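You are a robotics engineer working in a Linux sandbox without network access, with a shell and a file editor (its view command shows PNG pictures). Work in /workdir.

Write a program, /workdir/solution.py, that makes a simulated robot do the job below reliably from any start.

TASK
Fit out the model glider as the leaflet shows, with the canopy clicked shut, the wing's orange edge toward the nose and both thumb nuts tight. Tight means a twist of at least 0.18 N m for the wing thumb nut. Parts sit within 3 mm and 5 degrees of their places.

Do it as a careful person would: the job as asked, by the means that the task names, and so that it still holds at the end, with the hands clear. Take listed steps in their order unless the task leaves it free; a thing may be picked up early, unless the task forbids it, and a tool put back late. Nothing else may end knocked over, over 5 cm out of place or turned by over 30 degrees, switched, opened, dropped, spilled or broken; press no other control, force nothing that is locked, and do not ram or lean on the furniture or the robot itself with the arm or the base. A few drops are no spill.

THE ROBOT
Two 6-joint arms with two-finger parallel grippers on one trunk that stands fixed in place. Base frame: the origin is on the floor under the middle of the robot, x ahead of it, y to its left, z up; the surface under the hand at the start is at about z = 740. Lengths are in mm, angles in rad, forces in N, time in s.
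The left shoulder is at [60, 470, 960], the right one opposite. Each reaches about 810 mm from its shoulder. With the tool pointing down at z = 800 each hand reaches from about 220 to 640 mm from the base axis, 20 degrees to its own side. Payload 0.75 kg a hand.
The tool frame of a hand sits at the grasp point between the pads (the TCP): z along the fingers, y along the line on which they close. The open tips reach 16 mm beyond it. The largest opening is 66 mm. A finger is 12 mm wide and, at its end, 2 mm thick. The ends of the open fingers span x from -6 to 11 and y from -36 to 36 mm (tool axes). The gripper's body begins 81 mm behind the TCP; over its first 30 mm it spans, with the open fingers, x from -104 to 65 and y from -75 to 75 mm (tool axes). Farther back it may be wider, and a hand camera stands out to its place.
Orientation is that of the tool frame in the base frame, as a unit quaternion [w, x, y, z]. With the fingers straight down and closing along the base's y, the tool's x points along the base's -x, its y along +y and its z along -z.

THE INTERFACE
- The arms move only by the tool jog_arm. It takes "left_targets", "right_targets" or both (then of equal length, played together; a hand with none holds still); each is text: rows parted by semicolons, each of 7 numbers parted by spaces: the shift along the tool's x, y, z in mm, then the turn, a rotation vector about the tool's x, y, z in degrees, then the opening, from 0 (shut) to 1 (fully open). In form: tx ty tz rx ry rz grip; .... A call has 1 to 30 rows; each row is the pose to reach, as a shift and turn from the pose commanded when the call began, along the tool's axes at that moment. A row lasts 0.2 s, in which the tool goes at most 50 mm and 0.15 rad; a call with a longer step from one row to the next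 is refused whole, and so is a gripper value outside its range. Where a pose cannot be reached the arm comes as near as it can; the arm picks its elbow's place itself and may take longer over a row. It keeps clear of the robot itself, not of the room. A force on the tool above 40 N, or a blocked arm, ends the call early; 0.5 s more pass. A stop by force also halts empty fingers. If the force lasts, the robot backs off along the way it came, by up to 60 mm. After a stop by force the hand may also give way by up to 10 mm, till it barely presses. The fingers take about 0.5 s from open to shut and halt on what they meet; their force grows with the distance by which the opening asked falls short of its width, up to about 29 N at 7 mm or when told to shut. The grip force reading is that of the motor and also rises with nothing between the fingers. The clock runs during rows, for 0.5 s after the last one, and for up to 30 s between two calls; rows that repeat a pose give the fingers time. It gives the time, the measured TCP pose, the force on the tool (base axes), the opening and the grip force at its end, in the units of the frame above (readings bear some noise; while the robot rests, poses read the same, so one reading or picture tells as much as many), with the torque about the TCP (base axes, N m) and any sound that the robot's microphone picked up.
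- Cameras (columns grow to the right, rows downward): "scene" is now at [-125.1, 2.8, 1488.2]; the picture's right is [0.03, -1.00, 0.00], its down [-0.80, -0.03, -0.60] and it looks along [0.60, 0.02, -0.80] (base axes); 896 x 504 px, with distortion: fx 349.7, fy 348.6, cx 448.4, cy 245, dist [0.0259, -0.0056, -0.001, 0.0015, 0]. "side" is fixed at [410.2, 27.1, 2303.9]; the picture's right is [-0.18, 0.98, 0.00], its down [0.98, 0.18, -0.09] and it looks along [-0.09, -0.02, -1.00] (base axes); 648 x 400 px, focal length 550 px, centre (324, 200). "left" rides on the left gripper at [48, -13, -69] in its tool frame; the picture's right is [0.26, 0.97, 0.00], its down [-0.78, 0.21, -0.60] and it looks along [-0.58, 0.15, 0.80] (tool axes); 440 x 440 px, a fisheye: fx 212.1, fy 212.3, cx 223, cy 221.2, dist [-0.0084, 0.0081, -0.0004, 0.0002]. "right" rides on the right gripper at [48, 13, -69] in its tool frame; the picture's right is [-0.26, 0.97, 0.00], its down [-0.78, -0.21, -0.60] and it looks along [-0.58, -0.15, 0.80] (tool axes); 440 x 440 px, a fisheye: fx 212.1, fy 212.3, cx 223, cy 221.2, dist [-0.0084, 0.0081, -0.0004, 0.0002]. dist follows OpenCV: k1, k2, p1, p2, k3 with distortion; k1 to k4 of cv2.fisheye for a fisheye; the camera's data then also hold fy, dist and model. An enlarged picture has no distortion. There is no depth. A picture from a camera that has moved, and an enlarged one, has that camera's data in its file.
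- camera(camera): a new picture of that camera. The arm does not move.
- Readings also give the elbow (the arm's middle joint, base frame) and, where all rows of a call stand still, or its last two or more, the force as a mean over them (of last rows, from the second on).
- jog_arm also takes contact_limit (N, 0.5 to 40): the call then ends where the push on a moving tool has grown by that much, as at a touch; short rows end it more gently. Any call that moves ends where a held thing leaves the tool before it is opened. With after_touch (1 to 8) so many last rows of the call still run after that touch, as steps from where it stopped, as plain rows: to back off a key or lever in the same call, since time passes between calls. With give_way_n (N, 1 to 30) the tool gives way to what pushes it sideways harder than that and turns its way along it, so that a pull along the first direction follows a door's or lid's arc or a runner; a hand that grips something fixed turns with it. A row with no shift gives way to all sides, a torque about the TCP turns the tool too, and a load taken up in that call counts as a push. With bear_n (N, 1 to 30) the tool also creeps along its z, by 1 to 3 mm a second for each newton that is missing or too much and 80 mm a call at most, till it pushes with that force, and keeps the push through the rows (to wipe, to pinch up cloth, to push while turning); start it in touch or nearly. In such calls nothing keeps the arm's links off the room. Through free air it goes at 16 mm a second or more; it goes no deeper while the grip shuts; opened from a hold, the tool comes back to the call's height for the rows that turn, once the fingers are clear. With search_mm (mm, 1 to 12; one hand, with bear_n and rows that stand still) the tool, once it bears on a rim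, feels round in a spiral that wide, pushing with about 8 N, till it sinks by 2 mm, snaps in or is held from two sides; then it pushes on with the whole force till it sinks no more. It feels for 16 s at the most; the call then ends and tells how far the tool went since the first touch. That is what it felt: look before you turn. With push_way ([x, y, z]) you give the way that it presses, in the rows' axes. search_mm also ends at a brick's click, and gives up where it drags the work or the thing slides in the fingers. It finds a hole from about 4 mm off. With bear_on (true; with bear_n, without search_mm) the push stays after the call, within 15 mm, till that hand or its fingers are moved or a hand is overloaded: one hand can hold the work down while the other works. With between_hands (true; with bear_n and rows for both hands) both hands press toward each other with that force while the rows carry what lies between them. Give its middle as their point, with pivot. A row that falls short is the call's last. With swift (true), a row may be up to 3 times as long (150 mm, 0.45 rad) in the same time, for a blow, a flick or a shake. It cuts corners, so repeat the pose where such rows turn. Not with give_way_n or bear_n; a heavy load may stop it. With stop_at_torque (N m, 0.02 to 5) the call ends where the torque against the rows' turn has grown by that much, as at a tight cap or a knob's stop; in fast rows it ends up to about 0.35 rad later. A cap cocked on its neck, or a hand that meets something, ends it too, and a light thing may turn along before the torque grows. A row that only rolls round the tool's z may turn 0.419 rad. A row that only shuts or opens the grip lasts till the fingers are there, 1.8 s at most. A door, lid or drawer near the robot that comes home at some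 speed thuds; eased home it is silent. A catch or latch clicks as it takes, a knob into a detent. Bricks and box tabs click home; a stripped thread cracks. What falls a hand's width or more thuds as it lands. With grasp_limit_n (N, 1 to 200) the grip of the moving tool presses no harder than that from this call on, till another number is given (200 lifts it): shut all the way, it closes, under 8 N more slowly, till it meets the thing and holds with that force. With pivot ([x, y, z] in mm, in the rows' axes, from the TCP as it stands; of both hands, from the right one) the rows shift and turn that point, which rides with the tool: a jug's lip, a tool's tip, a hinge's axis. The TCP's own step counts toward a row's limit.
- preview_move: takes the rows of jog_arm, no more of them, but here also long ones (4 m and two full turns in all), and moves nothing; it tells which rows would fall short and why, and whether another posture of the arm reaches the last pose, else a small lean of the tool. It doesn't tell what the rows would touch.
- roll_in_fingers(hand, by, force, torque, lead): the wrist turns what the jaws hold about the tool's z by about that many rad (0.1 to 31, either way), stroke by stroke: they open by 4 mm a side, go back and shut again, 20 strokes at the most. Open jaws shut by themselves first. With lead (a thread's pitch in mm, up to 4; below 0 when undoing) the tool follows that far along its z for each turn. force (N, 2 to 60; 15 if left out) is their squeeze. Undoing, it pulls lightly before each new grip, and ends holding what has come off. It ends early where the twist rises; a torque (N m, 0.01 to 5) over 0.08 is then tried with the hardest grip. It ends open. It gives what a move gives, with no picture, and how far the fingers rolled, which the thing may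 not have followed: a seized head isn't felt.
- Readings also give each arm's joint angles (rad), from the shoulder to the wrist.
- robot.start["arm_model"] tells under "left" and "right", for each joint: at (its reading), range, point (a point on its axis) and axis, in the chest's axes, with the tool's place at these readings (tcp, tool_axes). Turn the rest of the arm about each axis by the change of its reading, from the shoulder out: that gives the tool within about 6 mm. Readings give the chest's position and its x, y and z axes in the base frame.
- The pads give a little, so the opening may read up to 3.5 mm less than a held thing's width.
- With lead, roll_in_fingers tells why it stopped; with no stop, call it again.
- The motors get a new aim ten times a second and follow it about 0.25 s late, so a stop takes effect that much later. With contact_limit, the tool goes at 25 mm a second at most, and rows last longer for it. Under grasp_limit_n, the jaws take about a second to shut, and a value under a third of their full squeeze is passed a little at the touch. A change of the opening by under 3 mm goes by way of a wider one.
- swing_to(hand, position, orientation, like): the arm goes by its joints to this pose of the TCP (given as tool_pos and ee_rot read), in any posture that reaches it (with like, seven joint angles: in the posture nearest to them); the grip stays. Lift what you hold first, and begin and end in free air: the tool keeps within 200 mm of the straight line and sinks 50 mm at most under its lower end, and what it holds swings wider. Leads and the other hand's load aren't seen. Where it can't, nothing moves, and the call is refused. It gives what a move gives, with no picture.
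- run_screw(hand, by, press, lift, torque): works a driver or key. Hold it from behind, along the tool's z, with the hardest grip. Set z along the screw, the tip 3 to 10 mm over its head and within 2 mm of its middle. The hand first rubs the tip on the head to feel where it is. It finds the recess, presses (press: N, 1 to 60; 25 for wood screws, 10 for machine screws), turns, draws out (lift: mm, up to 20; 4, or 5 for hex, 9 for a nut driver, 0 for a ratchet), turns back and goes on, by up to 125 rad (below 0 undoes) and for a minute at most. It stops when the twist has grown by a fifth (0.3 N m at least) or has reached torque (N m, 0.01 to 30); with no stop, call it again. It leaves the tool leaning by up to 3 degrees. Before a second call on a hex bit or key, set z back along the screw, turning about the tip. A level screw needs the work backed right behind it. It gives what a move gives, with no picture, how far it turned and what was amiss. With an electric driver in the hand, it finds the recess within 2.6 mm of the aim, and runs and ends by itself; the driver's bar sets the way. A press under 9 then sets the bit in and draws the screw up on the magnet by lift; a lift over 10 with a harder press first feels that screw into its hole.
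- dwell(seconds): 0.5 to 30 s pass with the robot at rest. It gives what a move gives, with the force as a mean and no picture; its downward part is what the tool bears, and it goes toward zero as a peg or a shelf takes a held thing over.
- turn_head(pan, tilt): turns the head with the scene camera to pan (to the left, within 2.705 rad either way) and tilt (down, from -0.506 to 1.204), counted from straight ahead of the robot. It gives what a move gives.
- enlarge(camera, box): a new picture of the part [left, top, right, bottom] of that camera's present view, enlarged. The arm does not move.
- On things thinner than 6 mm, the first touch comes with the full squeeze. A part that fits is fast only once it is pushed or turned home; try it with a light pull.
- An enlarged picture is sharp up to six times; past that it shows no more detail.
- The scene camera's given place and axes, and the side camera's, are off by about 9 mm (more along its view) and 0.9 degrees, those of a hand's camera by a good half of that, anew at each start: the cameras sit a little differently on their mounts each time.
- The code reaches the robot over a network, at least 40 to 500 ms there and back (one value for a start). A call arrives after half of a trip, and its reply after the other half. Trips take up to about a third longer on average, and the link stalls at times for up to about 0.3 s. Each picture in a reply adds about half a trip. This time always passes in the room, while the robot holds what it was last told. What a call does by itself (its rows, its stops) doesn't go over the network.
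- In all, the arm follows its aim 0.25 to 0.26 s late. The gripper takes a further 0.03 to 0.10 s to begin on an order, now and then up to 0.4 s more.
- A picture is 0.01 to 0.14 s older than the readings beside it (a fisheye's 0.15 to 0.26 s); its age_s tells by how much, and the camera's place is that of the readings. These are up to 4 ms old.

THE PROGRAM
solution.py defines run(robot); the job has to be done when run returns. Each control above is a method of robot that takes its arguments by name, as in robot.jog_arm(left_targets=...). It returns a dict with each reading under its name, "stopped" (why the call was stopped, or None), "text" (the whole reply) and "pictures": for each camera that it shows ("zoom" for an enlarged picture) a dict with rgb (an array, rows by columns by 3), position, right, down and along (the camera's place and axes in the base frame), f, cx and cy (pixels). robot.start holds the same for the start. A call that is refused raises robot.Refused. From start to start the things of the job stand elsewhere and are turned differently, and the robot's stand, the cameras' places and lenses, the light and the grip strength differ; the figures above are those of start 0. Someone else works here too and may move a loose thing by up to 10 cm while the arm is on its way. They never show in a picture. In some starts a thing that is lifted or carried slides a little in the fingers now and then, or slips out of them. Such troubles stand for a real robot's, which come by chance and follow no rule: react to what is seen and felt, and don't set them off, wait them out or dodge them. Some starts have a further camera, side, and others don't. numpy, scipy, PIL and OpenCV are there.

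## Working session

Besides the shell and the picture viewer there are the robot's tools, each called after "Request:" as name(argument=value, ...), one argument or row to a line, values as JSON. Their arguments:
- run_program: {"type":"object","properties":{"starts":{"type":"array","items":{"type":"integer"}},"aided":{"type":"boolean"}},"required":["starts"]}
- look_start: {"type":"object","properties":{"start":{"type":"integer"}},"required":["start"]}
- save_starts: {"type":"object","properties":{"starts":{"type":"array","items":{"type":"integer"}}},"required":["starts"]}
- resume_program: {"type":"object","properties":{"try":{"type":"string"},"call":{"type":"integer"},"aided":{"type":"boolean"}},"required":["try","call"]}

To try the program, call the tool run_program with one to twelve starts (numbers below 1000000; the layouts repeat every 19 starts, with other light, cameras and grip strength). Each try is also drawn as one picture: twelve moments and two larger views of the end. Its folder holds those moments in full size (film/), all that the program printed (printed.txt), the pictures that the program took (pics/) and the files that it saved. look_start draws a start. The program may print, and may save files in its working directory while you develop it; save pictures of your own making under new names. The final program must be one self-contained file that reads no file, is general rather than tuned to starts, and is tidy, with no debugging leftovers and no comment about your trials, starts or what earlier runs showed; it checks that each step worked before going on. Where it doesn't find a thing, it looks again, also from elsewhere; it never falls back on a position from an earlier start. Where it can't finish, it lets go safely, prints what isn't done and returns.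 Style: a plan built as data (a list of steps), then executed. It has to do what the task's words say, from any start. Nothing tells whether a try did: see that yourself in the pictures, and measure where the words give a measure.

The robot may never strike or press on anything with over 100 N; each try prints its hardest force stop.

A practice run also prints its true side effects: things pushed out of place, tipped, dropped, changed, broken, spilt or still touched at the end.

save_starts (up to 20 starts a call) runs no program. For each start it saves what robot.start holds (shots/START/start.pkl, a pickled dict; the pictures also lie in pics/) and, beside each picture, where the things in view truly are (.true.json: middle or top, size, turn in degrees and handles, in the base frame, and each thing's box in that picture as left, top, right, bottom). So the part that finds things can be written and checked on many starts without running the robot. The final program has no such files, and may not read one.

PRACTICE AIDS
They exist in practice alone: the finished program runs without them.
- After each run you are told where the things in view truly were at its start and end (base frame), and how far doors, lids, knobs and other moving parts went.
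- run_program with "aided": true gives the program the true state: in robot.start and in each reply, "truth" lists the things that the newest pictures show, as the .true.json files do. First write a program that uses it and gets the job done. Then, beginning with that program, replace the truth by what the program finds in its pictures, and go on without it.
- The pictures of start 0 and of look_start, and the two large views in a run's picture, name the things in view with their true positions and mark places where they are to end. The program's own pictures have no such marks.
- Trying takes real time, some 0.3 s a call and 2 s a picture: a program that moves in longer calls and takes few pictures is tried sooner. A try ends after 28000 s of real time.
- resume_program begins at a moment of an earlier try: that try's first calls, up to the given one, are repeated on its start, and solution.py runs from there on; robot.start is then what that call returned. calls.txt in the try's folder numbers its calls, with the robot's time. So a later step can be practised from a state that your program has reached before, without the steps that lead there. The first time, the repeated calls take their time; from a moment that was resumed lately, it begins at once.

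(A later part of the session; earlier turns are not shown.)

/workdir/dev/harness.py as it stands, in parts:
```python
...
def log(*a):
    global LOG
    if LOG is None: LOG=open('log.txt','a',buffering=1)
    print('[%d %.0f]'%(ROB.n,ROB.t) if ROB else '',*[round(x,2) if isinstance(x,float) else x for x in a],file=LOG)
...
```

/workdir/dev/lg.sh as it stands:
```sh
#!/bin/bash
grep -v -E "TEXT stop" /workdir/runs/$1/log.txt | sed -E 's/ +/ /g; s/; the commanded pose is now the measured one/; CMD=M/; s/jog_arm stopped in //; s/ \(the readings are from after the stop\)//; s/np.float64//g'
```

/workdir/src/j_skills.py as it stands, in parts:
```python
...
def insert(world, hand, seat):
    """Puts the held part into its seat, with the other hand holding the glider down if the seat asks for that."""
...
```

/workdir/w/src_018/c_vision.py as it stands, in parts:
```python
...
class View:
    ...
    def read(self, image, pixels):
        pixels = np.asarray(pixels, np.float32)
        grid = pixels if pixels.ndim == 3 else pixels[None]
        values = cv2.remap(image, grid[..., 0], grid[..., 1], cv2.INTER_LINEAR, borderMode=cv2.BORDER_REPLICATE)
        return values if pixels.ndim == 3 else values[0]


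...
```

Request:
run_program(
  starts=[167,170,161,166,157,153,154,155,160,163,165,169],
)

```text
start 167: the program ran to its end; ended at 1427 s after 849 calls; force stops 0; side effects: none; picture: runs/021_start167/film.png
truly, at the start (base frame, mm): glider fuselage middle [405.0, -37.0, 801.0], turned -90.0 degrees; nose ballast middle [276.0, 436.0, 752.0], turned 14.0 degrees; model battery middle [284.0, 298.0, 764.0], turned -161.0 degrees; flight logger middle [270.0, 403.0, 754.0], turned 157.0 degrees; glider wing middle [295.0, -45.0, 766.0], turned 0.0 degrees; wingtip sensor middle [311.0, -305.0, 770.0], turned 27.0 degrees; wingtip sensor middle [262.0, -253.0, 770.0], turned 136.0 degrees; tailplane middle [435.0, -315.0, 766.0], turned -90.0 degrees; tail fin middle [470.0, -418.0, 789.0], turned -90.0 degrees; glider nose middle [485.0, 303.0, 786.0], turned 89.0 degrees; canopy middle [398.0, 403.0, 764.0], turned 165.0 degrees; wing thumb nut middle [570.0, -236.0, 747.0], turned 176.0 degrees; wing thumb nut middle [247.0, -365.0, 752.0], turned 90.0 degrees; glider kit board middle [395.0, -45.0, 771.0], turned -90.0 degrees; glider leaflet middle [726.0, 24.0, 873.0], turned -90.0 degrees
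truly, at the end (base frame, mm): glider fuselage middle [407.0, -35.0, 801.0], turned -90.0 degrees; nose ballast middle [407.0, 89.0, 839.0], turned 90.0 degrees; model battery middle [407.0, 53.0, 839.0], turned -89.0 degrees; flight logger middle [408.0, 16.0, 839.0], turned -89.0 degrees; glider wing middle [407.0, -48.0, 831.0], turned -89.0 degrees; wingtip sensor middle [559.0, -39.0, 846.0], turned -30.0 degrees; wingtip sensor middle [255.0, -42.0, 846.0], turned 151.0 degrees; tailplane middle [408.0, -196.0, 831.0], turned -90.0 degrees; tail fin middle [408.0, -199.0, 872.0], turned -90.0 degrees; glider nose middle [407.0, 155.0, 809.0], turned -180.0 degrees; canopy middle [407.0, 52.0, 843.0], turned -90.0 degrees; wing thumb nut middle [438.0, -48.0, 843.0], turned 162.0 degrees; wing thumb nut middle [378.0, -48.0, 843.0], turned -170.0 degrees; test rod middle [570.0, -710.0, 930.0], turned 95.0 degrees; test rod middle [570.0, -770.0, 930.0], turned 96.0 degrees; test rod middle [570.0, -830.0, 930.0], turned 87.0 degrees
Couldn't click the canopy shut: the left hand was stopped on its way (stopped in row 14 (left hand): the held thing left the tool; the commanded pose is now the measured one).
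The glider is fitted out.

start 170: the program ran to its end; ended at 1399 s after 814 calls; force stops 0; side effects: none; picture: runs/021_start170/film.png
truly, at the start (base frame, mm): glider fuselage middle [355.0, -87.0, 801.0], turned -90.0 degrees; nose ballast middle [335.0, 330.0, 764.0], turned 25.0 degrees; model battery middle [213.0, 252.0, 764.0], turned -32.0 degrees; flight logger middle [255.0, 150.0, 764.0], turned -90.0 degrees; glider wing middle [245.0, -95.0, 766.0], turned 0.0 degrees; wingtip sensor middle [250.0, -332.0, 770.0], turned 16.0 degrees; wingtip sensor middle [353.0, -546.0, 758.0], turned 93.0 degrees; tailplane middle [385.0, -365.0, 766.0], turned -90.0 degrees; tail fin middle [420.0, -468.0, 789.0], turned -90.0 degrees; glider nose middle [435.0, 253.0, 785.0], turned 89.0 degrees; canopy middle [340.0, 225.0, 768.0], turned -90.0 degrees; wing thumb nut middle [500.0, -307.0, 747.0], turned 120.0 degrees; wing thumb nut middle [428.0, -565.0, 747.0], turned 111.0 degrees; glider kit board middle [345.0, -95.0, 771.0], turned -90.0 degrees; glider leaflet middle [664.0, -107.0, 873.0], turned -91.0 degrees
truly, at the end (base frame, mm): glider fuselage middle [361.0, -92.0, 801.0], turned -91.0 degrees; model battery middle [362.0, -4.0, 839.0], turned 89.0 degrees; flight logger middle [362.0, -42.0, 839.0], turned 89.0 degrees; glider wing middle [361.0, -105.0, 831.0], turned -91.0 degrees; wingtip sensor middle [209.0, -96.0, 846.0], turned 29.0 degrees; wingtip sensor middle [513.0, -98.0, 846.0], turned 29.0 degrees; tailplane middle [358.0, -253.0, 831.0], turned -91.0 degrees; tail fin middle [358.0, -256.0, 872.0], turned -91.0 degrees; glider nose middle [364.0, 98.0, 809.0], turned -1.0 degrees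; canopy middle [362.0, -5.0, 843.0], turned 89.0 degrees; wing thumb nut middle [391.0, -106.0, 843.0], turned -101.0 degrees; wing thumb nut middle [331.0, -104.0, 843.0], turned 68.0 degrees; test rod middle [520.0, -760.0, 930.0], turned 95.0 degrees; test rod middle [520.0, -820.0, 930.0], turned 96.0 degrees
The glider is fitted out.

start 161: the program ran to its end; ended at 1629 s after 845 calls; force stops 0; side effects: none; picture: runs/021_start161/film.png
truly, at the start (base frame, mm): glider fuselage middle [505.0, 63.0, 801.0], turned -90.0 degrees; nose ballast middle [414.0, 514.0, 752.0], turned 165.0 degrees; model battery middle [467.0, 408.0, 764.0], turned 61.0 degrees; flight logger middle [371.0, 390.0, 764.0], turned 107.0 degrees; glider wing middle [395.0, 55.0, 766.0], turned 0.0 degrees; wingtip sensor middle [418.0, -219.0, 770.0], turned 58.0 degrees; wingtip sensor middle [388.0, -173.0, 770.0], turned 120.0 degrees; tailplane middle [535.0, -215.0, 766.0], turned -90.0 degrees; tail fin middle [570.0, -318.0, 789.0], turned -90.0 degrees; glider nose middle [585.0, 403.0, 786.0], turned 89.0 degrees; canopy middle [506.0, 518.0, 764.0], turned -130.0 degrees; wing thumb nut middle [527.0, -357.0, 759.0], turned -164.0 degrees; wing thumb nut middle [359.0, -418.0, 747.0], turned -114.0 degrees; glider kit board middle [495.0, 55.0, 771.0], turned -90.0 degrees
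truly, at the end (base frame, mm): glider fuselage middle [503.0, 62.0, 801.0], turned -90.0 degrees; nose ballast middle [503.0, 186.0, 839.0], turned 90.0 degrees; model battery middle [503.0, 150.0, 839.0], turned 90.0 degrees; flight logger middle [503.0, 112.0, 839.0], turned -90.0 degrees; glider wing middle [503.0, 49.0, 831.0], turned -90.0 degrees; wingtip sensor middle [351.0, 56.0, 846.0], turned 150.0 degrees; wingtip sensor middle [655.0, 56.0, 846.0], turned 150.0 degrees; tailplane middle [503.0, -99.0, 831.0], turned -90.0 degrees; tail fin middle [503.0, -102.0, 872.0], turned -90.0 degrees; glider nose middle [503.0, 252.0, 809.0], turned 0.0 degrees; canopy middle [503.0, 149.0, 843.0], turned 90.0 degrees; wing thumb nut middle [473.0, 49.0, 843.0], turned 156.0 degrees; wing thumb nut middle [533.0, 49.0, 843.0], turned 0.0 degrees; test rod middle [670.0, -610.0, 930.0], turned 95.0 degrees; test rod middle [670.0, -670.0, 930.0], turned 96.0 degrees; test rod middle [670.0, -730.0, 930.0], turned 87.0 degrees
The glider is fitted out.

start 166: the program ran to its end; ended at 1921 s after 961 calls; force stops 0; side effects: none; picture: runs/021_start166/film.png
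truly, at the start (base frame, mm): glider fuselage middle [505.0, 13.0, 801.0], turned -90.0 degrees; nose ballast middle [363.0, 419.0, 764.0], turned -176.0 degrees; model battery middle [477.0, 349.0, 764.0], turned -175.0 degrees; flight logger middle [531.0, 323.0, 764.0], turned -92.0 degrees; glider wing middle [395.0, 5.0, 766.0], turned 0.0 degrees; wingtip sensor middle [665.0, -266.0, 758.0], turned 169.0 degrees; wingtip sensor middle [421.0, -462.0, 758.0], turned 77.0 degrees; tailplane middle [535.0, -265.0, 766.0], turned -90.0 degrees; tail fin middle [570.0, -368.0, 789.0], turned -90.0 degrees; glider nose middle [585.0, 353.0, 785.0], turned 89.0 degrees; canopy middle [554.0, 458.0, 765.0], turned -139.0 degrees; wing thumb nut middle [617.0, -387.0, 759.0], turned 112.0 degrees; wing thumb nut middle [348.0, -382.0, 750.0], turned 120.0 degrees; glider kit board middle [495.0, 5.0, 771.0], turned -90.0 degrees
truly, at the end (base frame, mm): glider fuselage middle [499.0, 7.0, 801.0], turned -90.0 degrees; nose ballast middle [499.0, 131.0, 839.0], turned 90.0 degrees; model battery middle [499.0, 95.0, 839.0], turned 90.0 degrees; flight logger middle [499.0, 57.0, 839.0], turned 90.0 degrees; glider wing middle [499.0, -6.0, 831.0], turned -89.0 degrees; wingtip sensor middle [347.0, -1.0, 846.0], turned 152.0 degrees; wingtip sensor middle [650.0, 6.0, 846.0], turned -150.0 degrees; tailplane middle [500.0, -153.0, 831.0], turned -90.0 degrees; tail fin middle [500.0, -157.0, 872.0], turned -90.0 degrees; glider nose middle [499.0, 198.0, 809.0], turned 175.0 degrees; canopy middle [499.0, 94.0, 843.0], turned 90.0 degrees; wing thumb nut middle [529.0, -6.0, 843.0], turned 99.0 degrees; wing thumb nut middle [469.0, -6.0, 843.0], turned -59.0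 degrees; test rod middle [670.0, -660.0, 930.0], turned 95.0 degrees; test rod middle [670.0, -720.0, 930.0], turned 96.0 degrees
Couldn't see that all has stayed in place: the nose isn't in its place.
The glider is fitted out.

start 157: the program ran to its end; ended at 1619 s after 866 calls; force stops 0; side effects: none; picture: runs/021_start157/film.png
truly, at the start (base frame, mm): glider fuselage middle [505.0, -37.0, 801.0], turned -90.0 degrees; nose ballast middle [473.0, 383.0, 764.0], turned 12.0 degrees; model battery middle [594.0, 400.0, 759.0], turned 130.0 degrees; flight logger middle [412.0, 309.0, 764.0], turned -112.0 degrees; glider wing middle [395.0, -45.0, 766.0], turned 0.0 degrees; wingtip sensor middle [363.0, -288.0, 770.0], turned 145.0 degrees; wingtip sensor middle [657.0, -373.0, 758.0], turned 156.0 degrees; tailplane middle [535.0, -315.0, 766.0], turned -90.0 degrees; tail fin middle [570.0, -418.0, 789.0], turned -90.0 degrees; glider nose middle [585.0, 303.0, 785.0], turned 88.0 degrees; canopy middle [490.0, 275.0, 768.0], turned -90.0 degrees; wing thumb nut middle [437.0, -503.0, 747.0], turned -138.0 degrees; wing thumb nut middle [622.0, -190.0, 759.0], turned -106.0 degrees; glider kit board middle [495.0, -45.0, 771.0], turned -90.0 degrees
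truly, at the end (base frame, mm): glider fuselage middle [509.0, -58.0, 801.0], turned -92.0 degrees; nose ballast middle [513.0, 66.0, 839.0], turned 88.0 degrees; model battery middle [512.0, 31.0, 839.0], turned 88.0 degrees; flight logger middle [510.0, -7.0, 839.0], turned 88.0 degrees; glider wing middle [507.0, -71.0, 831.0], turned -93.0 degrees; wingtip sensor middle [356.0, -55.0, 846.0], turned 147.0 degrees; wingtip sensor middle [660.0, -70.0, 846.0], turned 148.0 degrees; tailplane middle [502.0, -218.0, 831.0], turned -92.0 degrees; tail fin middle [502.0, -222.0, 872.0], turned -92.0 degrees; glider nose middle [516.0, 132.0, 809.0], turned 175.0 degrees; canopy middle [512.0, 29.0, 843.0], turned -92.0 degrees; wing thumb nut middle [538.0, -72.0, 843.0], turned -126.0 degrees; wing thumb nut middle [478.0, -70.0, 843.0], turned -141.0 degrees; test rod middle [670.0, -710.0, 930.0], turned 95.0 degrees
The glider is fitted out.

start 153: the program ran to its end; ended at 1554 s after 879 calls; force stops 0; side effects: none; picture: runs/021_start153/film.png
truly, at the start (base frame, mm): glider fuselage middle [505.0, -87.0, 801.0], turned -90.0 degrees; nose ballast middle [658.0, 332.0, 753.0], turned -57.0 degrees; model battery middle [363.0, 319.0, 764.0], turned -3.0 degrees; flight logger middle [491.0, 239.0, 764.0], turned 102.0 degrees; glider wing middle [395.0, -95.0, 766.0], turned 0.0 degrees; wingtip sensor middle [378.0, -323.0, 770.0], turned -61.0 degrees; wingtip sensor middle [597.0, -292.0, 770.0], turned -89.0 degrees; tailplane middle [535.0, -365.0, 766.0], turned -90.0 degrees; tail fin middle [570.0, -468.0, 789.0], turned -90.0 degrees; glider nose middle [585.0, 253.0, 786.0], turned 89.0 degrees; canopy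 middle [517.0, 369.0, 764.0], turned 77.0 degrees; wing thumb nut middle [653.0, -359.0, 747.0], turned -157.0 degrees; wing thumb nut middle [342.0, -378.0, 747.0], turned 54.0 degrees; glider kit board middle [495.0, -95.0, 771.0], turned -90.0 degrees
truly, at the end (base frame, mm): glider fuselage middle [513.0, -96.0, 801.0], turned -91.0 degrees; nose ballast middle [514.0, 28.0, 839.0], turned -104.0 degrees; model battery middle [514.0, -8.0, 839.0], turned 89.0 degrees; flight logger middle [513.0, -46.0, 839.0], turned 89.0 degrees; glider wing middle [512.0, -109.0, 831.0], turned -91.0 degrees; wingtip sensor middle [360.0, -98.0, 846.0], turned -32.0 degrees; wingtip sensor middle [664.0, -104.0, 846.0], turned -92.0 degrees; tailplane middle [510.0, -257.0, 831.0], turned -91.0 degrees; tail fin middle [510.0, -260.0, 872.0], turned -91.0 degrees; glider nose middle [515.0, 94.0, 809.0], turned -1.0 degrees; canopy middle [514.0, -10.0, 843.0], turned -91.0 degrees; wing thumb nut middle [543.0, -110.0, 843.0], turned -162.0 degrees; wing thumb nut middle [483.0, -109.0, 843.0], turned 48.0 degrees
Couldn't put the glider back where it stood: can't find the glider.
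The glider is fitted out.

start 154: the program ran to its end; ended at 1414 s after 842 calls; force stops 0; side effects: none; picture: runs/021_start154/film.png
truly, at the start (base frame, mm): glider fuselage middle [361.0, -86.0, 801.0], turned -90.0 degrees; nose ballast middle [407.0, 318.0, 764.0], turned 119.0 degrees; model battery middle [522.0, 307.0, 753.0], turned 79.0 degrees; flight logger middle [265.0, 370.0, 752.0], turned -21.0 degrees; glider wing middle [251.0, -93.0, 766.0], turned 0.0 degrees; wingtip sensor middle [519.0, -380.0, 758.0], turned -6.0 degrees; wingtip sensor middle [435.0, -569.0, 758.0], turned -26.0 degrees; tailplane middle [389.0, -364.0, 766.0], turned -90.0 degrees; tail fin middle [423.0, -467.0, 789.0], turned -90.0 degrees; glider nose middle [444.0, 254.0, 785.0], turned 88.0 degrees; canopy middle [312.0, 301.0, 768.0], turned 1.0 degrees; wing thumb nut middle [330.0, -569.0, 747.0], turned 75.0 degrees; wing thumb nut middle [242.0, -532.0, 752.0], turned -44.0 degrees; glider kit board middle [351.0, -94.0, 771.0], turned -90.0 degrees; glider leaflet middle [669.0, -93.0, 873.0], turned -87.0 degrees; folded blue t-shirt middle [742.0, -449.0, 779.0], turned 91.0 degrees
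truly, at the end (base frame, mm): glider fuselage middle [369.0, -90.0, 801.0], turned -90.0 degrees; nose ballast middle [369.0, 34.0, 839.0], turned 90.0 degrees; model battery middle [369.0, -2.0, 839.0], turned -90.0 degrees; flight logger middle [369.0, -40.0, 839.0], turned 90.0 degrees; glider wing middle [369.0, -103.0, 831.0], turned -90.0 degrees; wingtip sensor middle [522.0, -97.0, 846.0], turned 30.0 degrees; wingtip sensor middle [218.0, -93.0, 846.0], turned -30.0 degrees; tailplane middle [368.0, -251.0, 831.0], turned -90.0 degrees; tail fin middle [368.0, -254.0, 872.0], turned -90.0 degrees; glider nose middle [369.0, 100.0, 809.0], turned 180.0 degrees; canopy middle [369.0, -4.0, 843.0], turned 90.0 degrees; wing thumb nut middle [399.0, -103.0, 843.0], turned 53.0 degrees; wing thumb nut middle [339.0, -103.0, 843.0], turned 127.0 degrees; test rod middle [520.0, -760.0, 930.0], turned 95.0 degrees; test rod middle [520.0, -820.0, 930.0], turned 96.0 degrees
The glider is fitted out.

start 155: the program ran to its end; ended at 1605 s after 822 calls; force stops 0; side effects: none; picture: runs/021_start155/film.png
truly, at the start (base frame, mm): glider fuselage middle [455.0, -87.0, 801.0], turned -90.0 degrees; nose ballast middle [447.0, 376.0, 752.0], turned 65.0 degrees; model battery middle [477.0, 289.0, 764.0], turned -156.0 degrees; flight logger middle [355.0, 150.0, 764.0], turned -90.0 degrees; glider wing middle [345.0, -95.0, 766.0], turned 0.0 degrees; wingtip sensor middle [397.0, -419.0, 770.0], turned -170.0 degrees; wingtip sensor middle [407.0, -514.0, 770.0], turned 143.0 degrees; tailplane middle [485.0, -365.0, 766.0], turned -90.0 degrees; tail fin middle [520.0, -468.0, 789.0], turned -90.0 degrees; glider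 nose middle [535.0, 253.0, 786.0], turned 89.0 degrees; canopy middle [354.0, 305.0, 768.0], turned -23.0 degrees; wing thumb nut middle [450.0, -591.0, 747.0], turned 40.0 degrees; wing thumb nut middle [290.0, -289.0, 747.0], turned -9.0 degrees; glider kit board middle [445.0, -95.0, 771.0], turned -90.0 degrees
truly, at the end (base frame, mm): glider fuselage middle [458.0, -97.0, 801.0], turned -91.0 degrees; nose ballast middle [461.0, 27.0, 839.0], turned 89.0 degrees; model battery middle [460.0, -9.0, 839.0], turned -91.0 degrees; flight logger middle [459.0, -47.0, 839.0], turned 89.0 degrees; glider wing middle [459.0, -110.0, 831.0], turned -91.0 degrees; wingtip sensor middle [611.0, -106.0, 846.0], turned 88.0 degrees; wingtip sensor middle [307.0, -97.0, 846.0], turned 149.0 degrees; tailplane middle [454.0, -258.0, 831.0], turned -91.0 degrees; tail fin middle [454.0, -261.0, 872.0], turned -91.0 degrees; glider nose middle [462.0, 95.0, 809.0], turned 161.0 degrees; canopy middle [460.0, -11.0, 843.0], turned 89.0 degrees; wing thumb nut middle [428.0, -110.0, 843.0], turned 7.0 degrees; wing thumb nut middle [488.0, -111.0, 843.0], turned -39.0 degrees; test rod middle [620.0, -760.0, 930.0], turned 95.0 degrees
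The glider is fitted out.

start 160: the program ran to its end; ended at 1428 s after 846 calls; force stops 0; side effects: none; picture: runs/021_start160/film.png
truly, at the start (base frame, mm): glider fuselage middle [405.0, 13.0, 801.0], turned -90.0 degrees; nose ballast middle [264.0, 341.0, 764.0], turned 175.0 degrees; model battery middle [262.0, 422.0, 764.0], turned 100.0 degrees; flight logger middle [365.0, 359.0, 764.0], turned -100.0 degrees; glider wing middle [295.0, 5.0, 766.0], turned 0.0 degrees; wingtip sensor middle [319.0, -444.0, 758.0], turned -121.0 degrees; wingtip sensor middle [433.0, -391.0, 770.0], turned 149.0 degrees; tailplane middle [435.0, -265.0, 766.0], turned -90.0 degrees; tail fin middle [470.0, -368.0, 789.0], turned -90.0 degrees; glider nose middle [485.0, 353.0, 786.0], turned 89.0 degrees; canopy middle [391.0, 477.0, 756.0], turned -14.0 degrees; wing thumb nut middle [296.0, -281.0, 759.0], turned 169.0 degrees; wing thumb nut middle [405.0, -486.0, 747.0], turned 118.0 degrees; glider kit board middle [395.0, 5.0, 771.0], turned -90.0 degrees
truly, at the end (base frame, mm): glider fuselage middle [403.0, 14.0, 801.0], turned -91.0 degrees; nose ballast middle [407.0, 138.0, 839.0], turned 89.0 degrees; model battery middle [406.0, 102.0, 839.0], turned 89.0 degrees; flight logger middle [405.0, 64.0, 839.0], turned -91.0 degrees; glider wing middle [404.0, 1.0, 831.0], turned -91.0 degrees; wingtip sensor middle [556.0, 6.0, 846.0], turned 27.0 degrees; wingtip sensor middle [252.0, 12.0, 846.0], turned 149.0 degrees; tailplane middle [399.0, -147.0, 831.0], turned -92.0 degrees; tail fin middle [399.0, -150.0, 872.0], turned -92.0 degrees; glider nose middle [408.0, 204.0, 809.0], turned -1.0 degrees; canopy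 middle [406.0, 101.0, 843.0], turned -91.0 degrees; wing thumb nut middle [433.0, 0.0, 843.0], turned 98.0 degrees; wing thumb nut middle [373.0, 2.0, 843.0], turned 116.0 degrees; test rod middle [570.0, -660.0, 930.0], turned 95.0 degrees; test rod middle [570.0, -720.0, 930.0], turned 96.0 degrees; test rod middle [570.0, -780.0, 930.0], turned 87.0 degrees
The glider is fitted out.

start 163: the program ran to its end; ended at 1376 s after 822 calls; force stops 0; side effects: none; picture: runs/021_start163/film.png
truly, at the start (base frame, mm): glider fuselage middle [405.0, -87.0, 801.0], turned -90.0 degrees; nose ballast middle [382.0, 381.0, 752.0], turned -98.0 degrees; model battery middle [413.0, 247.0, 764.0], turned -122.0 degrees; flight logger middle [333.0, 362.0, 752.0], turned 160.0 degrees; glider wing middle [295.0, -95.0, 766.0], turned 0.0 degrees; wingtip sensor middle [334.0, -573.0, 748.0], turned 7.0 degrees; wingtip sensor middle [509.0, -438.0, 770.0], turned 178.0 degrees; tailplane middle [435.0, -365.0, 766.0], turned -90.0 degrees; tail fin middle [470.0, -468.0, 789.0], turned -90.0 degrees; glider nose middle [485.0, 253.0, 786.0], turned 88.0 degrees; canopy middle [293.0, 295.0, 768.0], turned -174.0 degrees; wing thumb nut middle [486.0, -242.0, 759.0], turned 167.0 degrees; wing thumb nut middle [411.0, -542.0, 747.0], turned 74.0 degrees; glider kit board middle [395.0, -95.0, 771.0], turned -90.0 degrees; glider leaflet middle [704.0, -86.0, 873.0], turned -90.0 degrees
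truly, at the end (base frame, mm): glider fuselage middle [402.0, -85.0, 801.0], turned -95.0 degrees; nose ballast middle [413.0, 39.0, 839.0], turned -95.0 degrees; model battery middle [410.0, 3.0, 839.0], turned -95.0 degrees; flight logger middle [407.0, -34.0, 839.0], turned -95.0 degrees; glider wing middle [401.0, -98.0, 831.0], turned -95.0 degrees; wingtip sensor middle [250.0, -77.0, 846.0], turned -96.0 degrees; wingtip sensor middle [553.0, -103.0, 846.0], turned 85.0 degrees; tailplane middle [387.0, -245.0, 831.0], turned -95.0 degrees; tail fin middle [387.0, -249.0, 872.0], turned -95.0 degrees; glider nose middle [419.0, 106.0, 809.0], turned 11.0 degrees; canopy middle [410.0, 1.0, 843.0], turned -95.0 degrees; wing thumb nut middle [430.0, -101.0, 843.0], turned 137.0 degrees; wing thumb nut middle [371.0, -95.0, 843.0], turned 49.0 degrees; test rod middle [570.0, -760.0, 930.0], turned 95.0 degrees; test rod middle [570.0, -820.0, 930.0], turned 96.0 degrees
The glider is fitted out.

start 165: the program ran to its end; ended at 1523 s after 816 calls; force stops 0; side effects: none; picture: runs/021_start165/film.png
truly, at the start (base frame, mm): glider fuselage middle [405.0, -37.0, 801.0], turned -90.0 degrees; nose ballast middle [451.0, 356.0, 764.0], turned 108.0 degrees; model battery middle [417.0, 300.0, 764.0], turned 147.0 degrees; flight logger middle [305.0, 200.0, 764.0], turned -90.0 degrees; glider wing middle [295.0, -45.0, 766.0], turned 0.0 degrees; wingtip sensor middle [239.0, -293.0, 758.0], turned 107.0 degrees; wingtip sensor middle [458.0, -490.0, 758.0], turned -109.0 degrees; tailplane middle [435.0, -315.0, 766.0], turned -90.0 degrees; tail fin middle [470.0, -418.0, 789.0], turned -90.0 degrees; glider nose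 middle [485.0, 303.0, 785.0], turned 88.0 degrees; canopy middle [283.0, 394.0, 767.0], turned -37.0 degrees; wing thumb nut middle [405.0, -457.0, 759.0], turned 176.0 degrees; wing thumb nut middle [267.0, -489.0, 752.0], turned -33.0 degrees; glider kit board middle [395.0, -45.0, 771.0], turned -90.0 degrees; glider leaflet middle [730.0, -30.0, 873.0], turned -89.0 degrees
truly, at the end (base frame, mm): glider fuselage middle [412.0, -32.0, 801.0], turned -94.0 degrees; nose ballast middle [421.0, 92.0, 839.0], turned 86.0 degrees; model battery middle [418.0, 56.0, 839.0], turned 86.0 degrees; flight logger middle [415.0, 19.0, 839.0], turned -94.0 degrees; glider wing middle [411.0, -45.0, 831.0], turned -94.0 degrees; wingtip sensor middle [260.0, -27.0, 846.0], turned 146.0 degrees; wingtip sensor middle [563.0, -46.0, 846.0], turned 25.0 degrees; tailplane middle [401.0, -192.0, 831.0], turned -94.0 degrees; tail fin middle [401.0, -196.0, 872.0], turned -94.0 degrees; glider nose middle [425.0, 157.0, 809.0], turned -4.0 degrees; canopy middle [418.0, 54.0, 843.0], turned 86.0 degrees; wing thumb nut middle [441.0, -47.0, 843.0], turned -131.0 degrees; wing thumb nut middle [381.0, -43.0, 843.0], turned -41.0 degrees; test rod middle [570.0, -710.0, 930.0], turned 95.0 degrees; test rod middle [570.0, -770.0, 930.0], turned 96.0 degrees; test rod middle [570.0, -830.0, 930.0], turned 87.0 degrees
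The glider is fitted out.

start 169: the program ran to its end; ended at 2222 s after 1051 calls; force stops 0; side effects: none; picture: runs/021_start169/film.png
truly, at the start (base frame, mm): glider fuselage middle [405.0, -37.0, 801.0], turned -90.0 degrees; nose ballast middle [335.0, 362.0, 764.0], turned -166.0 degrees; model battery middle [389.0, 326.0, 764.0], turned -83.0 degrees; flight logger middle [417.0, 414.0, 753.0], turned 138.0 degrees; glider wing middle [295.0, -45.0, 766.0], turned 0.0 degrees; wingtip sensor middle [297.0, -488.0, 751.0], turned 159.0 degrees; wingtip sensor middle [438.0, -440.0, 770.0], turned -109.0 degrees; tailplane middle [435.0, -315.0, 766.0], turned -90.0 degrees; tail fin middle [470.0, -418.0, 789.0], turned -90.0 degrees; glider nose middle [485.0, 303.0, 786.0], turned 89.0 degrees; canopy middle [285.0, 417.0, 756.0], turned -4.0 degrees; wing thumb nut middle [347.0, -529.0, 747.0], turned 134.0 degrees; wing thumb nut middle [285.0, -269.0, 759.0], turned -1.0 degrees; glider kit board middle [395.0, -45.0, 771.0], turned -90.0 degrees
truly, at the end (base frame, mm): glider fuselage middle [414.0, -43.0, 801.0], turned -91.0 degrees; nose ballast middle [417.0, 81.0, 839.0], turned -91.0 degrees; model battery middle [416.0, 45.0, 839.0], turned -91.0 degrees; flight logger middle [416.0, 7.0, 839.0], turned 89.0 degrees; glider wing middle [414.0, -56.0, 831.0], turned -90.0 degrees; wingtip sensor middle [385.0, -386.0, 760.0], turned -23.0 degrees; wingtip sensor middle [566.0, -49.0, 846.0], turned -151.0 degrees; tailplane middle [411.0, -204.0, 831.0], turned -91.0 degrees; tail fin middle [411.0, -207.0, 872.0], turned -91.0 degrees; glider nose middle [418.0, 147.0, 809.0], turned -1.0 degrees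; canopy middle [416.0, 44.0, 843.0], turned 89.0 degrees; wing thumb nut middle [384.0, -55.0, 843.0], turned 121.0 degrees; wing thumb nut middle [444.0, -57.0, 843.0], turned -37.0 degrees; test rod middle [570.0, -710.0, 930.0], turned 95.0 degrees; test rod middle [570.0, -770.0, 930.0], turned 96.0 degrees; test rod middle [570.0, -830.0, 930.0], turned 87.0 degrees
Couldn't put the near wingtip sensor in: can't get hold of the sensor.
Couldn't put the near wingtip sensor in: can't get hold of the sensor.
Couldn't put the near wingtip sensor in: can't get hold of the sensor.
Not done: put the near wingtip sensor in; put the glider back where it stood; see that all has stayed in place.
```

```bash
cd /workdir; dev/lg.sh 021_start169 | awk '/===== put the near wingtip/{f=1} f' | grep -E "TROUBLE|plan_route|confirm|pick_up|set_down|recognise|grip |handiest|put_aside|=====" | head -70
```

```text
[707 1240] ===== put the near wingtip sensor in
[707 1240] plan_route sensor 32.33 right z [.18 -.44 -.88] w 16.3 stage [-16.9 -356.6 8.5][.00 1.00 .00] 5s
[710 1252] recognise sensor [-97.8 -442.8 -0.1] 0.43 [-98.5 -444.9 -0.2] up[.24 .92 -.32]
[710 1252] confirm sensor True [-98.5 -444.9 -0.2] up[.91 .25 -.32] 0.51
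[718 1264] grip 0.0 17.9 [-99.3 -453.1 -3.9]
[719 1265] pick_up sensor True gap 17.9 [3.1 1.4 -6.4]
[730 1282] grip 41.9 41.9 [-6.1 -329.8 8.5]
[732 1285] grip 66.0 65.9 [-3.9 -329.2 54]
[732 1285] set_down right
[732 1285] plan_route sensor 10.92 right z [.00 .00 -1.00] w 19.5 stage [-16.9 -323.4 8.5][.00 1.00 .00] 7s
[735 1299] recognise sensor [-10 -340 8.5] 0.36 [-10.2 -340.4 8.6] up[-.00 1.00 .00]
[736 1299] recognise sensor [-4.6 -331.3 0] 0.37 [-10.3 -340.2 8.6] up[-.00 1.00 .00]
[737 1299] recognise sensor [-20.3 -353.3 0] 0.37 [-10.2 -340.2 8.5] up[-.00 1.00 .00]
[737 1299] confirm sensor False None False 11s
[737 1299] pick_up sensor False gap 65.9 [1.6 -0.8 2.6] 11s
[740 1312] recognise sensor [-7.8 -335.2 0] 0.42 [-9.9 -340.5 8.5] up[-.00 1.00 .00]
[740 1312] plan_route sensor 10.92 right z [.00 .00 -1.00] w 19.5 stage [-16.9 -323.4 8.5][.00 1.00 .00] 7s
[743 1325] recognise sensor [-9.9 -340.5 8.5] 0.37 [-10.3 -340.3 8.5] up[-.00 1.00 .00]
[744 1325] recognise sensor [-3.9 -330.3 0] 0.39 [-10.3 -340.4 8.5] up[-.00 1.00 .00]
[745 1325] recognise sensor [-13.3 -355.5 0] 0.38 [-10.4 -340.4 8.5] up[-.00 1.00 .00]
[746 1325] recognise sensor [78 -380.7 0] 0.06 [76.7 -373.8 8.5] up[.00 1.00 .00]
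[746 1325] confirm sensor False None False 11s
[746 1325] pick_up sensor False gap 65.9 [-3.7 -1.1 2.7] 11s
[749 1339] recognise sensor [-10.5 -341.3 0] 0.43 [-10.5 -340.2 8.5] up[-.00 1.00 .00]
[749 1339] plan_route sensor 10.93 right z [.00 .00 -1.00] w 19.5 stage [-16.9 -323.4 8.5][.00 1.00 .00] 6s
[752 1352] recognise sensor [-10.5 -340.2 8.5] 0.37 [-10.3 -340.6 8.5] up[-.00 1.00 .00]
[753 1352] recognise sensor [-3.1 -329.1 0] 0.36 [-10.3 -340.6 8.5] up[-.00 1.00 .00]
[754 1352] recognise sensor [-18.8 -351.1 0] 0.36 [-10.3 -340.6 8.5] up[-.00 1.00 .00]
[754 1352] confirm sensor False None False 10s
[754 1352] pick_up sensor False gap 65.9 [2.1 1.2 2.8] 10s
[757 1367] recognise sensor [-12.1 -328.1 0] 0.5 [-10.5 -339.8 8.5] up[.00 1.00 .00]
[757 1367] plan_route sensor 10.92 right z [-.00 .00 -1.00] w 19.5 stage [-16.9 -323.4 8.5][.00 1.00 .00] 7s
[760 1382] recognise sensor [-10.5 -339.8 8.5] 0.35 [-10.1 -340.4 8.6] up[-.00 1.00 .00]
[761 1382] recognise sensor [-2.4 -330.6 0] 0.35 [-10 -340.1 8.6] up[-.00 1.00 .00]
[762 1382] recognise sensor [-18.1 -352.6 0] 0.35 [-9.9 -340.1 8.5] up[-.00 1.00 .00]
[763 1382] recognise sensor [79.4 -380.9 0] 0.05 [78.1 -372.6 8.5] up[.00 1.00 .00]
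[763 1382] confirm sensor False None False 11s
[763 1382] pick_up sensor False gap 65.9 [1.6 -1.2 3.3] 12s
[766 1396] recognise sensor [-5 -334.5 0] 0.42 [-9.9 -340.7 8.5] up[-.00 1.00 .00]
[766 1396] plan_route sensor 10.92 right z [.00 -.00 -1.00] w 19.5 stage [-16.9 -323.4 8.5][.00 1.00 .00] 6s
[769 1408] recognise sensor [-9.9 -340.7 8.5] 0.37 [-9.6 -340.2 8.6] up[-.00 1.00 .00]
[770 1408] recognise sensor [-2.9 -331.5 0] 0.38 [-9.6 -340.3 8.6] up[-.00 1.00 .00]
[771 1408] recognise sensor [-18.6 -353.5 0] 0.37 [-9.6 -340.3 8.5] up[-.00 1.00 .00]
[771 1408] confirm sensor False None False 10s
[771 1408] pick_up sensor False gap 65.9 [-0.2 -1 2.2] 10s
[774 1421] recognise sensor [-9.5 -340.8 0] 0.41 [-10.8 -339.9 8.5] up[-.00 1.00 .00]
[774 1421] plan_route sensor 10.93 right z [.00 .00 -1.00] w 19.5 stage [-16.9 -323.4 8.5][.00 1.00 .00] 7s
[777 1436] recognise sensor [-10.8 -339.9 8.5] 0.37 [-9 -340.7 8.6] up[-.00 1.00 .00]
[778 1436] recognise sensor [-6.4 -331.6 0] 0.36 [-9 -340.7 8.6] up[-.00 1.00 .00]
[779 1436] recognise sensor [-15.8 -356.7 0] 0.35 [-9 -340.6 8.6] up[-.00 1.00 .00]
[779 1436] confirm sensor False None False 10s
[779 1436] pick_up sensor False gap 65.9 [-0.9 1.8 2.6] 10s
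[782 1451] recognise sensor [-13.4 -331.1 0] 0.51 [-10.3 -341 8.5] up[.00 1.00 .00]
[782 1451] plan_route sensor 10.92 right z [-.00 .00 -1.00] w 19.5 stage [-16.9 -323.4 8.5][.00 1.00 .00] 7s
[785 1465] recognise sensor [-10.3 -341 8.5] 0.36 [-10.3 -340.5 8.5] up[-.00 1.00 .00]
[786 1465] recognise sensor [-5.4 -331.4 0] 0.36 [-10 -340.6 8.5] up[-.00 1.00 .00]
[787 1465] recognise sensor [-14.8 -356.6 0] 0.36 [-10.1 -340.6 8.5] up[-.00 1.00 .00]
[787 1465] confirm sensor False None False 11s
[787 1465] pick_up sensor False gap 65.9 [1.3 -0.4 2.7] 11s
[790 1479] recognise sensor [-7.9 -336.2 0] 0.41 [-9.8 -340.5 8.5] up[-.00 1.00 .00]
[790 1479] plan_route sensor 10.92 right z [.00 .00 -1.00] w 19.5 stage [-16.9 -323.4 8.5][.00 1.00 .00] 6s
[793 1491] recognise sensor [-9.8 -340.5 8.5] 0.37 [-10.2 -340.4 8.5] up[-.00 1.00 .00]
[794 1491] recognise sensor [-4.2 -330 0] 0.37 [-10.2 -340.4 8.5] up[-.00 1.00 .00]
[795 1491] recognise sensor [-13.6 -355.2 0] 0.36 [-10.4 -340.3 8.5] up[-.00 1.00 .00]
[795 1491] confirm sensor False None False 10s
[795 1491] pick_up sensor False gap 65.9 [0.1 0 2.9] 10s
[798 1505] recognise sensor [-9.4 -339.9 0] 0.42 [-10.1 -339.3 8.5] up[.00 1.00 .00]
[798 1505] plan_route sensor 10.93 right z [.00 .00 -1.00] w 19.5 stage [-16.9 -323.4 8.5][.00 1.00 .00] 6s
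[801 1518] recognise sensor [-10.1 -339.3 8.5] 0.37 [-10.3 -340.3 8.5] up[-.00 1.00 .00]
[802 1518] recognise sensor [-4.1 -331.8 0] 0.38 [-10.4 -340.3 8.5] up[-.00 1.00 .00]
```

```bash
cd /workdir; dev/lg.sh 021_start153 | awk '/===== put the glider back/{f=1} f' | head -60 | cut -c1-200; echo; dev/lg.sh 021_start166 | grep -E "measure_seating nose|TROUBLE|slide_glider|press_on|=====" | cut -c1-160
```

```text
[840 1456] ===== put the glider back where it stood
[840 1456] plan_slide [-0.5 -0.6 0 0 0 0] right [0 60 54.7] [.00 .26 -.97] leg [-0.5 -0.6 0 0 0 0]
[842 1461] see r d [-0.2 0 -0.1 0 0.1 0] fus [-46.9 -34.5 -30] sup 0.64
[844 1466] grip 0.0 45.6 [-6.6 16 52.6]
[845 1470] move_glider [6.3 -11.6 0 0 0 -2.2] [7 -0.6 3.2] [-15.9 -14.9 3.7]
[846 1470] see r d [-0.5 -0.3 -0.1 -0.1 0.1 0.1] fus [5 -12.1 -2.5] sup 0.62
[847 1474] move_glider [9.3 -8.8 0 0 0 -0.5] [7 -0.6 3.2] [-11.2 -16.3 3.6]
[848 1474] see r d [-0.3 -0.2 -0.1 -0.1 0.1 0.1] fus [6.9 -9.8 -0.8] sup 0.62
[849 1479] move_glider [9 -9.1 0 0 0 -0.6] [7 -0.6 3.2] [-11 -16.2 1.5]
[850 1479] see r d [0 0.1 0.1 0 0 0] fus [7.1 -9.6 -0.6] sup 0.63
[852 1483] grip 66.0 65.7 [17.6 48.8 51.7]
[855 1488] relocate False [5.6 -9.4 0 0 0 -0.3] 5s
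[855 1488] see r d [0.2 0 0.1 0 0 0] fus [5.6 -9.4 -0.3] sup 0.08
[855 1488] relocate False [5.6 -9.4 0 0 0 -0.3] 24s
[855 1488] TROUBLE Trouble("can't find the glider")
[857 1520] grip 66.0 65.7 [-150.1 564.6 299.2]
[859 1522] grip 66.0 65.7 [-9.2 -58.7 208.4]
[861 1523] see r d [0 -0.1 -0.2 0 0 0] fus [6 -9.5 -1] sup 0.62
[861 1523] ===== see that all has stayed in place
[864 1531] see l d [-1.1 -0.2 -0.2 0 0.2 -0.1] fus [6.1 -9.3 -1] sup 0.69
[865 1531] measure_seating nose sup 0.69 out 0.6 beside 0.3 turned 0.5
[868 1539] see r d [-0.2 -0.1 -0.2 0 0 0.1] fus [6.2 -9.4 -0.9] sup 0.6
[869 1539] measure_seating canopy sup 0.60 out -1.2 beside 0.2 turned 0.5
[871 1542] see r d [0.4 0.3 0 0 -0.1 0] fus [6.2 -9.4 -0.9] sup 0.7
[872 1542] measure_seating fin sup 0.70 out 0.2 beside 0.6 turned 0.5
[874 1546] see r d [0.5 -0.6 0.4 -0.1 -0.1 0] fus [5.9 -9.4 -0.9] sup 0.67
[875 1546] measure_seating sensor sup 0.67 out 1.3 beside 0.7 turned 0.6
[877 1550] see r d [-0.1 0.4 -0.4 0 0 0] fus [5.7 -9.5 -0.9] sup 0.59
[878 1550] measure_seating sensor sup 0.52 out 0.8 beside 0.4 turned 0.8
[878 1550] ===== take the hands clear
[879 1554] wall 3112.44 2827.26 228.3

[0 0] ===== find the kit
[10 17] ===== see where the parts lie
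[29 50] ===== put the ballast in its pocket
[71 132] ===== put the battery in its pocket
[114 201] press_on left [10.9 95.5 101.5] z [.06 -.27 -.96] [1.4 -0.5 12.5]
[119 206] ===== put the logger in its pocket
[152 261] ===== click the canopy shut
[190 324] ===== push the nose onto its peg
[216 368] press_on right [14 -1.4 79.4] z [.14 .52 -.84] [-1.2 -2.5 17.3]
[244 422] measure_seating nose sup 0.78 out 0.3 beside 0.2 turned 0.4
[244 422] ===== see that the canopy is still shut
[244 422] ===== make room for tail and wing
[244 422] ===== put the tailplane on its pins
[265 462] press_on left [17.3 87.7 110.2] z [.19 -.20 -.96] [-1.6 1.8 18.4]
[291 497] ===== push the fin on
[313 540] press_on left [17 88.1 110] z [.16 -.21 -.97] [-2.6 2.2 19.9]
[339 581] ===== put the wing on its studs
[393 686] ===== bring the far wing within reach
[435 781] slide_glider [8.8 1.3 0 0 0 1.1]
[435 781] ===== put the far thumb nut on
[473 848] ===== tighten the far thumb nut
[589 1140] ===== put the near thumb nut on
[637 1228] ===== tighten the near thumb nut
[751 1522] ===== bring the wingtips within reach
[751 1522] ===== put the far wingtip sensor in
[772 1571] press_on left [0.3 -45.2 112] z [.54 -.31 -.78] [-3.6 4.5 17.8]
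[807 1639] ===== put the near wingtip sensor in
[833 1690] press_on left [1.8 -53.9 112.8] z [-.01 -.74 -.67] [3.2 -1.8 18.1]
[857 1723] ===== put the glider back where it stood
[875 1765] slide_glider [-9.5 -3.8 0 0 0 -0.1]
[875 1765] ===== see that all has stayed in place
[878 1768] measure_seating nose sup 0.59 out 2.6 beside 0.5 turned 2.1
[881 1772] measure_seating nose sup 0.69 out 2.7 beside 1.4 turned 1.5
[881 1772] TROUBLE Trouble("the nose isn't in its place")
[911 1820] press_on right [3.8 -9.3 87.5] z [.23 .46 -.86] [-2.3 -2.7 17.3]
[938 1871] measure_seating nose sup 0.71 out 0.3 beside 0.1 turned 0.4
[942 1878] measure_seating nose sup 0.69 out 0.8 beside 0.3 turned 1.7
[960 1915] ===== take the hands clear
```

```bash
cd /workdir; ls runs/021_start169/ck | grep -E "^(073[5-7]|074[0-3]|0757)_"; ls runs/021_start153/pics | tail -22 | head -8; python3 - <<'EOF'
import cv2,glob,numpy as np
ims=[cv2.resize(cv2.imread(glob.glob(f'/workdir/runs/021_start169/ck/{n}_rec*')[0]),(600,600)) for n in('0735','0757')]
import pickle
cv2.imwrite('/workdir/w/t.png',np.hstack(ims))
EOF
```

```text
0735_rec_sensor.jpg
0736_rec_sensor.jpg
0737_rec_sensor.jpg
0740_rec_sensor.jpg
0743_rec_sensor.jpg
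0757_rec_sensor.jpg
923_right.json
923_right.png
926_left.json
926_left.png
927_zoom.json
927_zoom.png
931_right.json
931_right.png
```

View /workdir/w/t.png

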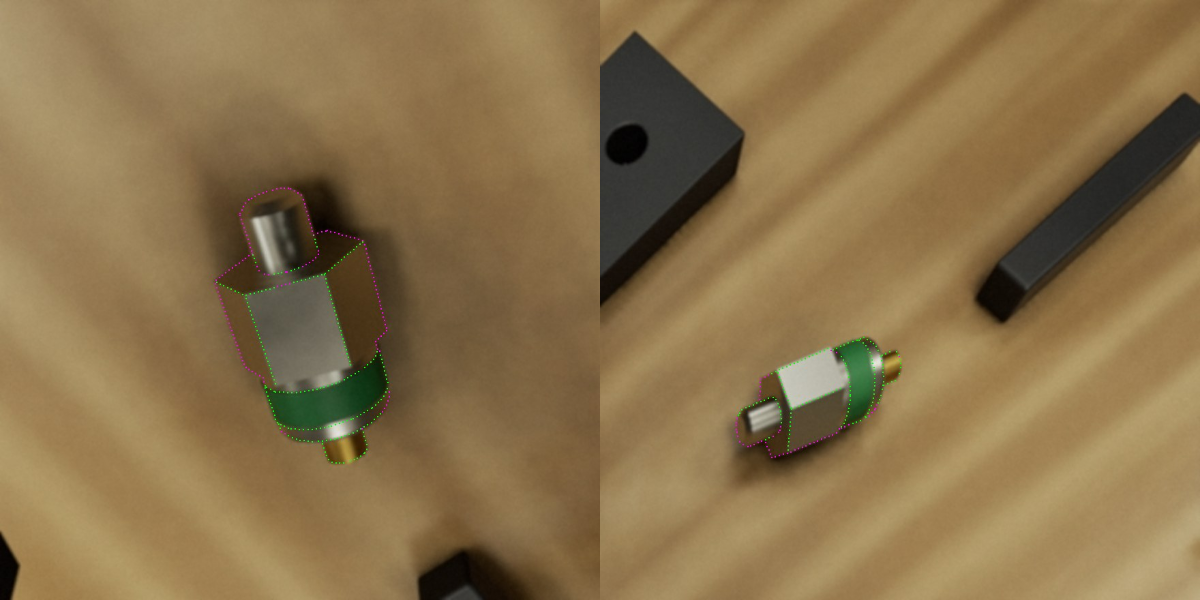

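```bash
cd /workdir; cat > w/x1.py <<'EOF'
import glob,re,cv2,numpy as np,sys
sys.path.insert(0,'dev'); 
rows=[]
for d in sorted(glob.glob('runs/01[789]_start*')+glob.glob('runs/02*_start*')):
    try: L=open(d+'/log.txt').read()
    except: continue
    for m in re.finditer(r'\[(\d+) \d+\] recognise (\w+) \[[^\]]*\] ([-\d.]+) ',L):
        rows.append((m[2],float(m[3]),d,int(m[1])))
for name in sorted({r[0] for r in rows}):
    print(name,np.histogram([r[1] for r in rows if r[0]==name and 'start169' not in r[2]],np.r_[-1,.1,.15,.2,.25,.3,.35,.4,.45,.5,.6,1.1])[0])
sel=sorted([r for r in rows if .2<r[1]<.47 and ('169' not in r[2] or r[3]<736)],key=lambda r:(r[0],r[1]))
ims=[]
for name,l,d,n in sel:
    f=glob.glob(f'{d}/ck/{n:04d}_rec_{name}.jpg')
    if not f: continue
    im=cv2.imread(f[0]); ys,xs=np.nonzero((im[...,0]>150)&(im[...,2]>150)&(im[...,1]<110)|(im[...,1]>180)&(im[...,0]<90)&(im[...,2]<90))
    if len(xs)>10:
        cx,cy=int(np.median(xs)),int(np.median(ys)); h=int(max(np.percentile(abs(xs-cx),95),np.percentile(abs(ys-cy),95))*1.5)+15
        im=cv2.copyMakeBorder(im,h,h,h,h,0)[cy:cy+2*h,cx:cx+2*h]
    im=cv2.resize(im,(160,160),interpolation=cv2.INTER_AREA); cv2.putText(im,f'{name[:3]} {l:.2f} {d[-3:]}',(2,12),0,.45,(0,255,255),1); ims.append(im)
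print(len(ims))
ims=ims[:80]
while len(ims)%10: ims.append(0*ims[0])
cv2.imwrite('w/t.png',np.vstack([np.hstack(ims[i:i+10]) for i in range(0,len(ims),10)]))
EOF
python3 w/x1.py
```

```text
ballast [11  2  2  2  2  0  1  1  0  4 39]
battery [ 2  0  1  0  0  0  0  0  0  0 37]
canopy [ 1  0  0  0  0  0  0  0  1  5 35]
logger [ 0  0  0  0  0  0  0  0  0  0 35]
nose [0 0 0 0 0 2 1 0 0 0 0]
nut [ 0  0  0  0  0  0  0  0  4  6 65]
sensor [12  6  0  0  1  0  0  3 10 98 28]
19
```

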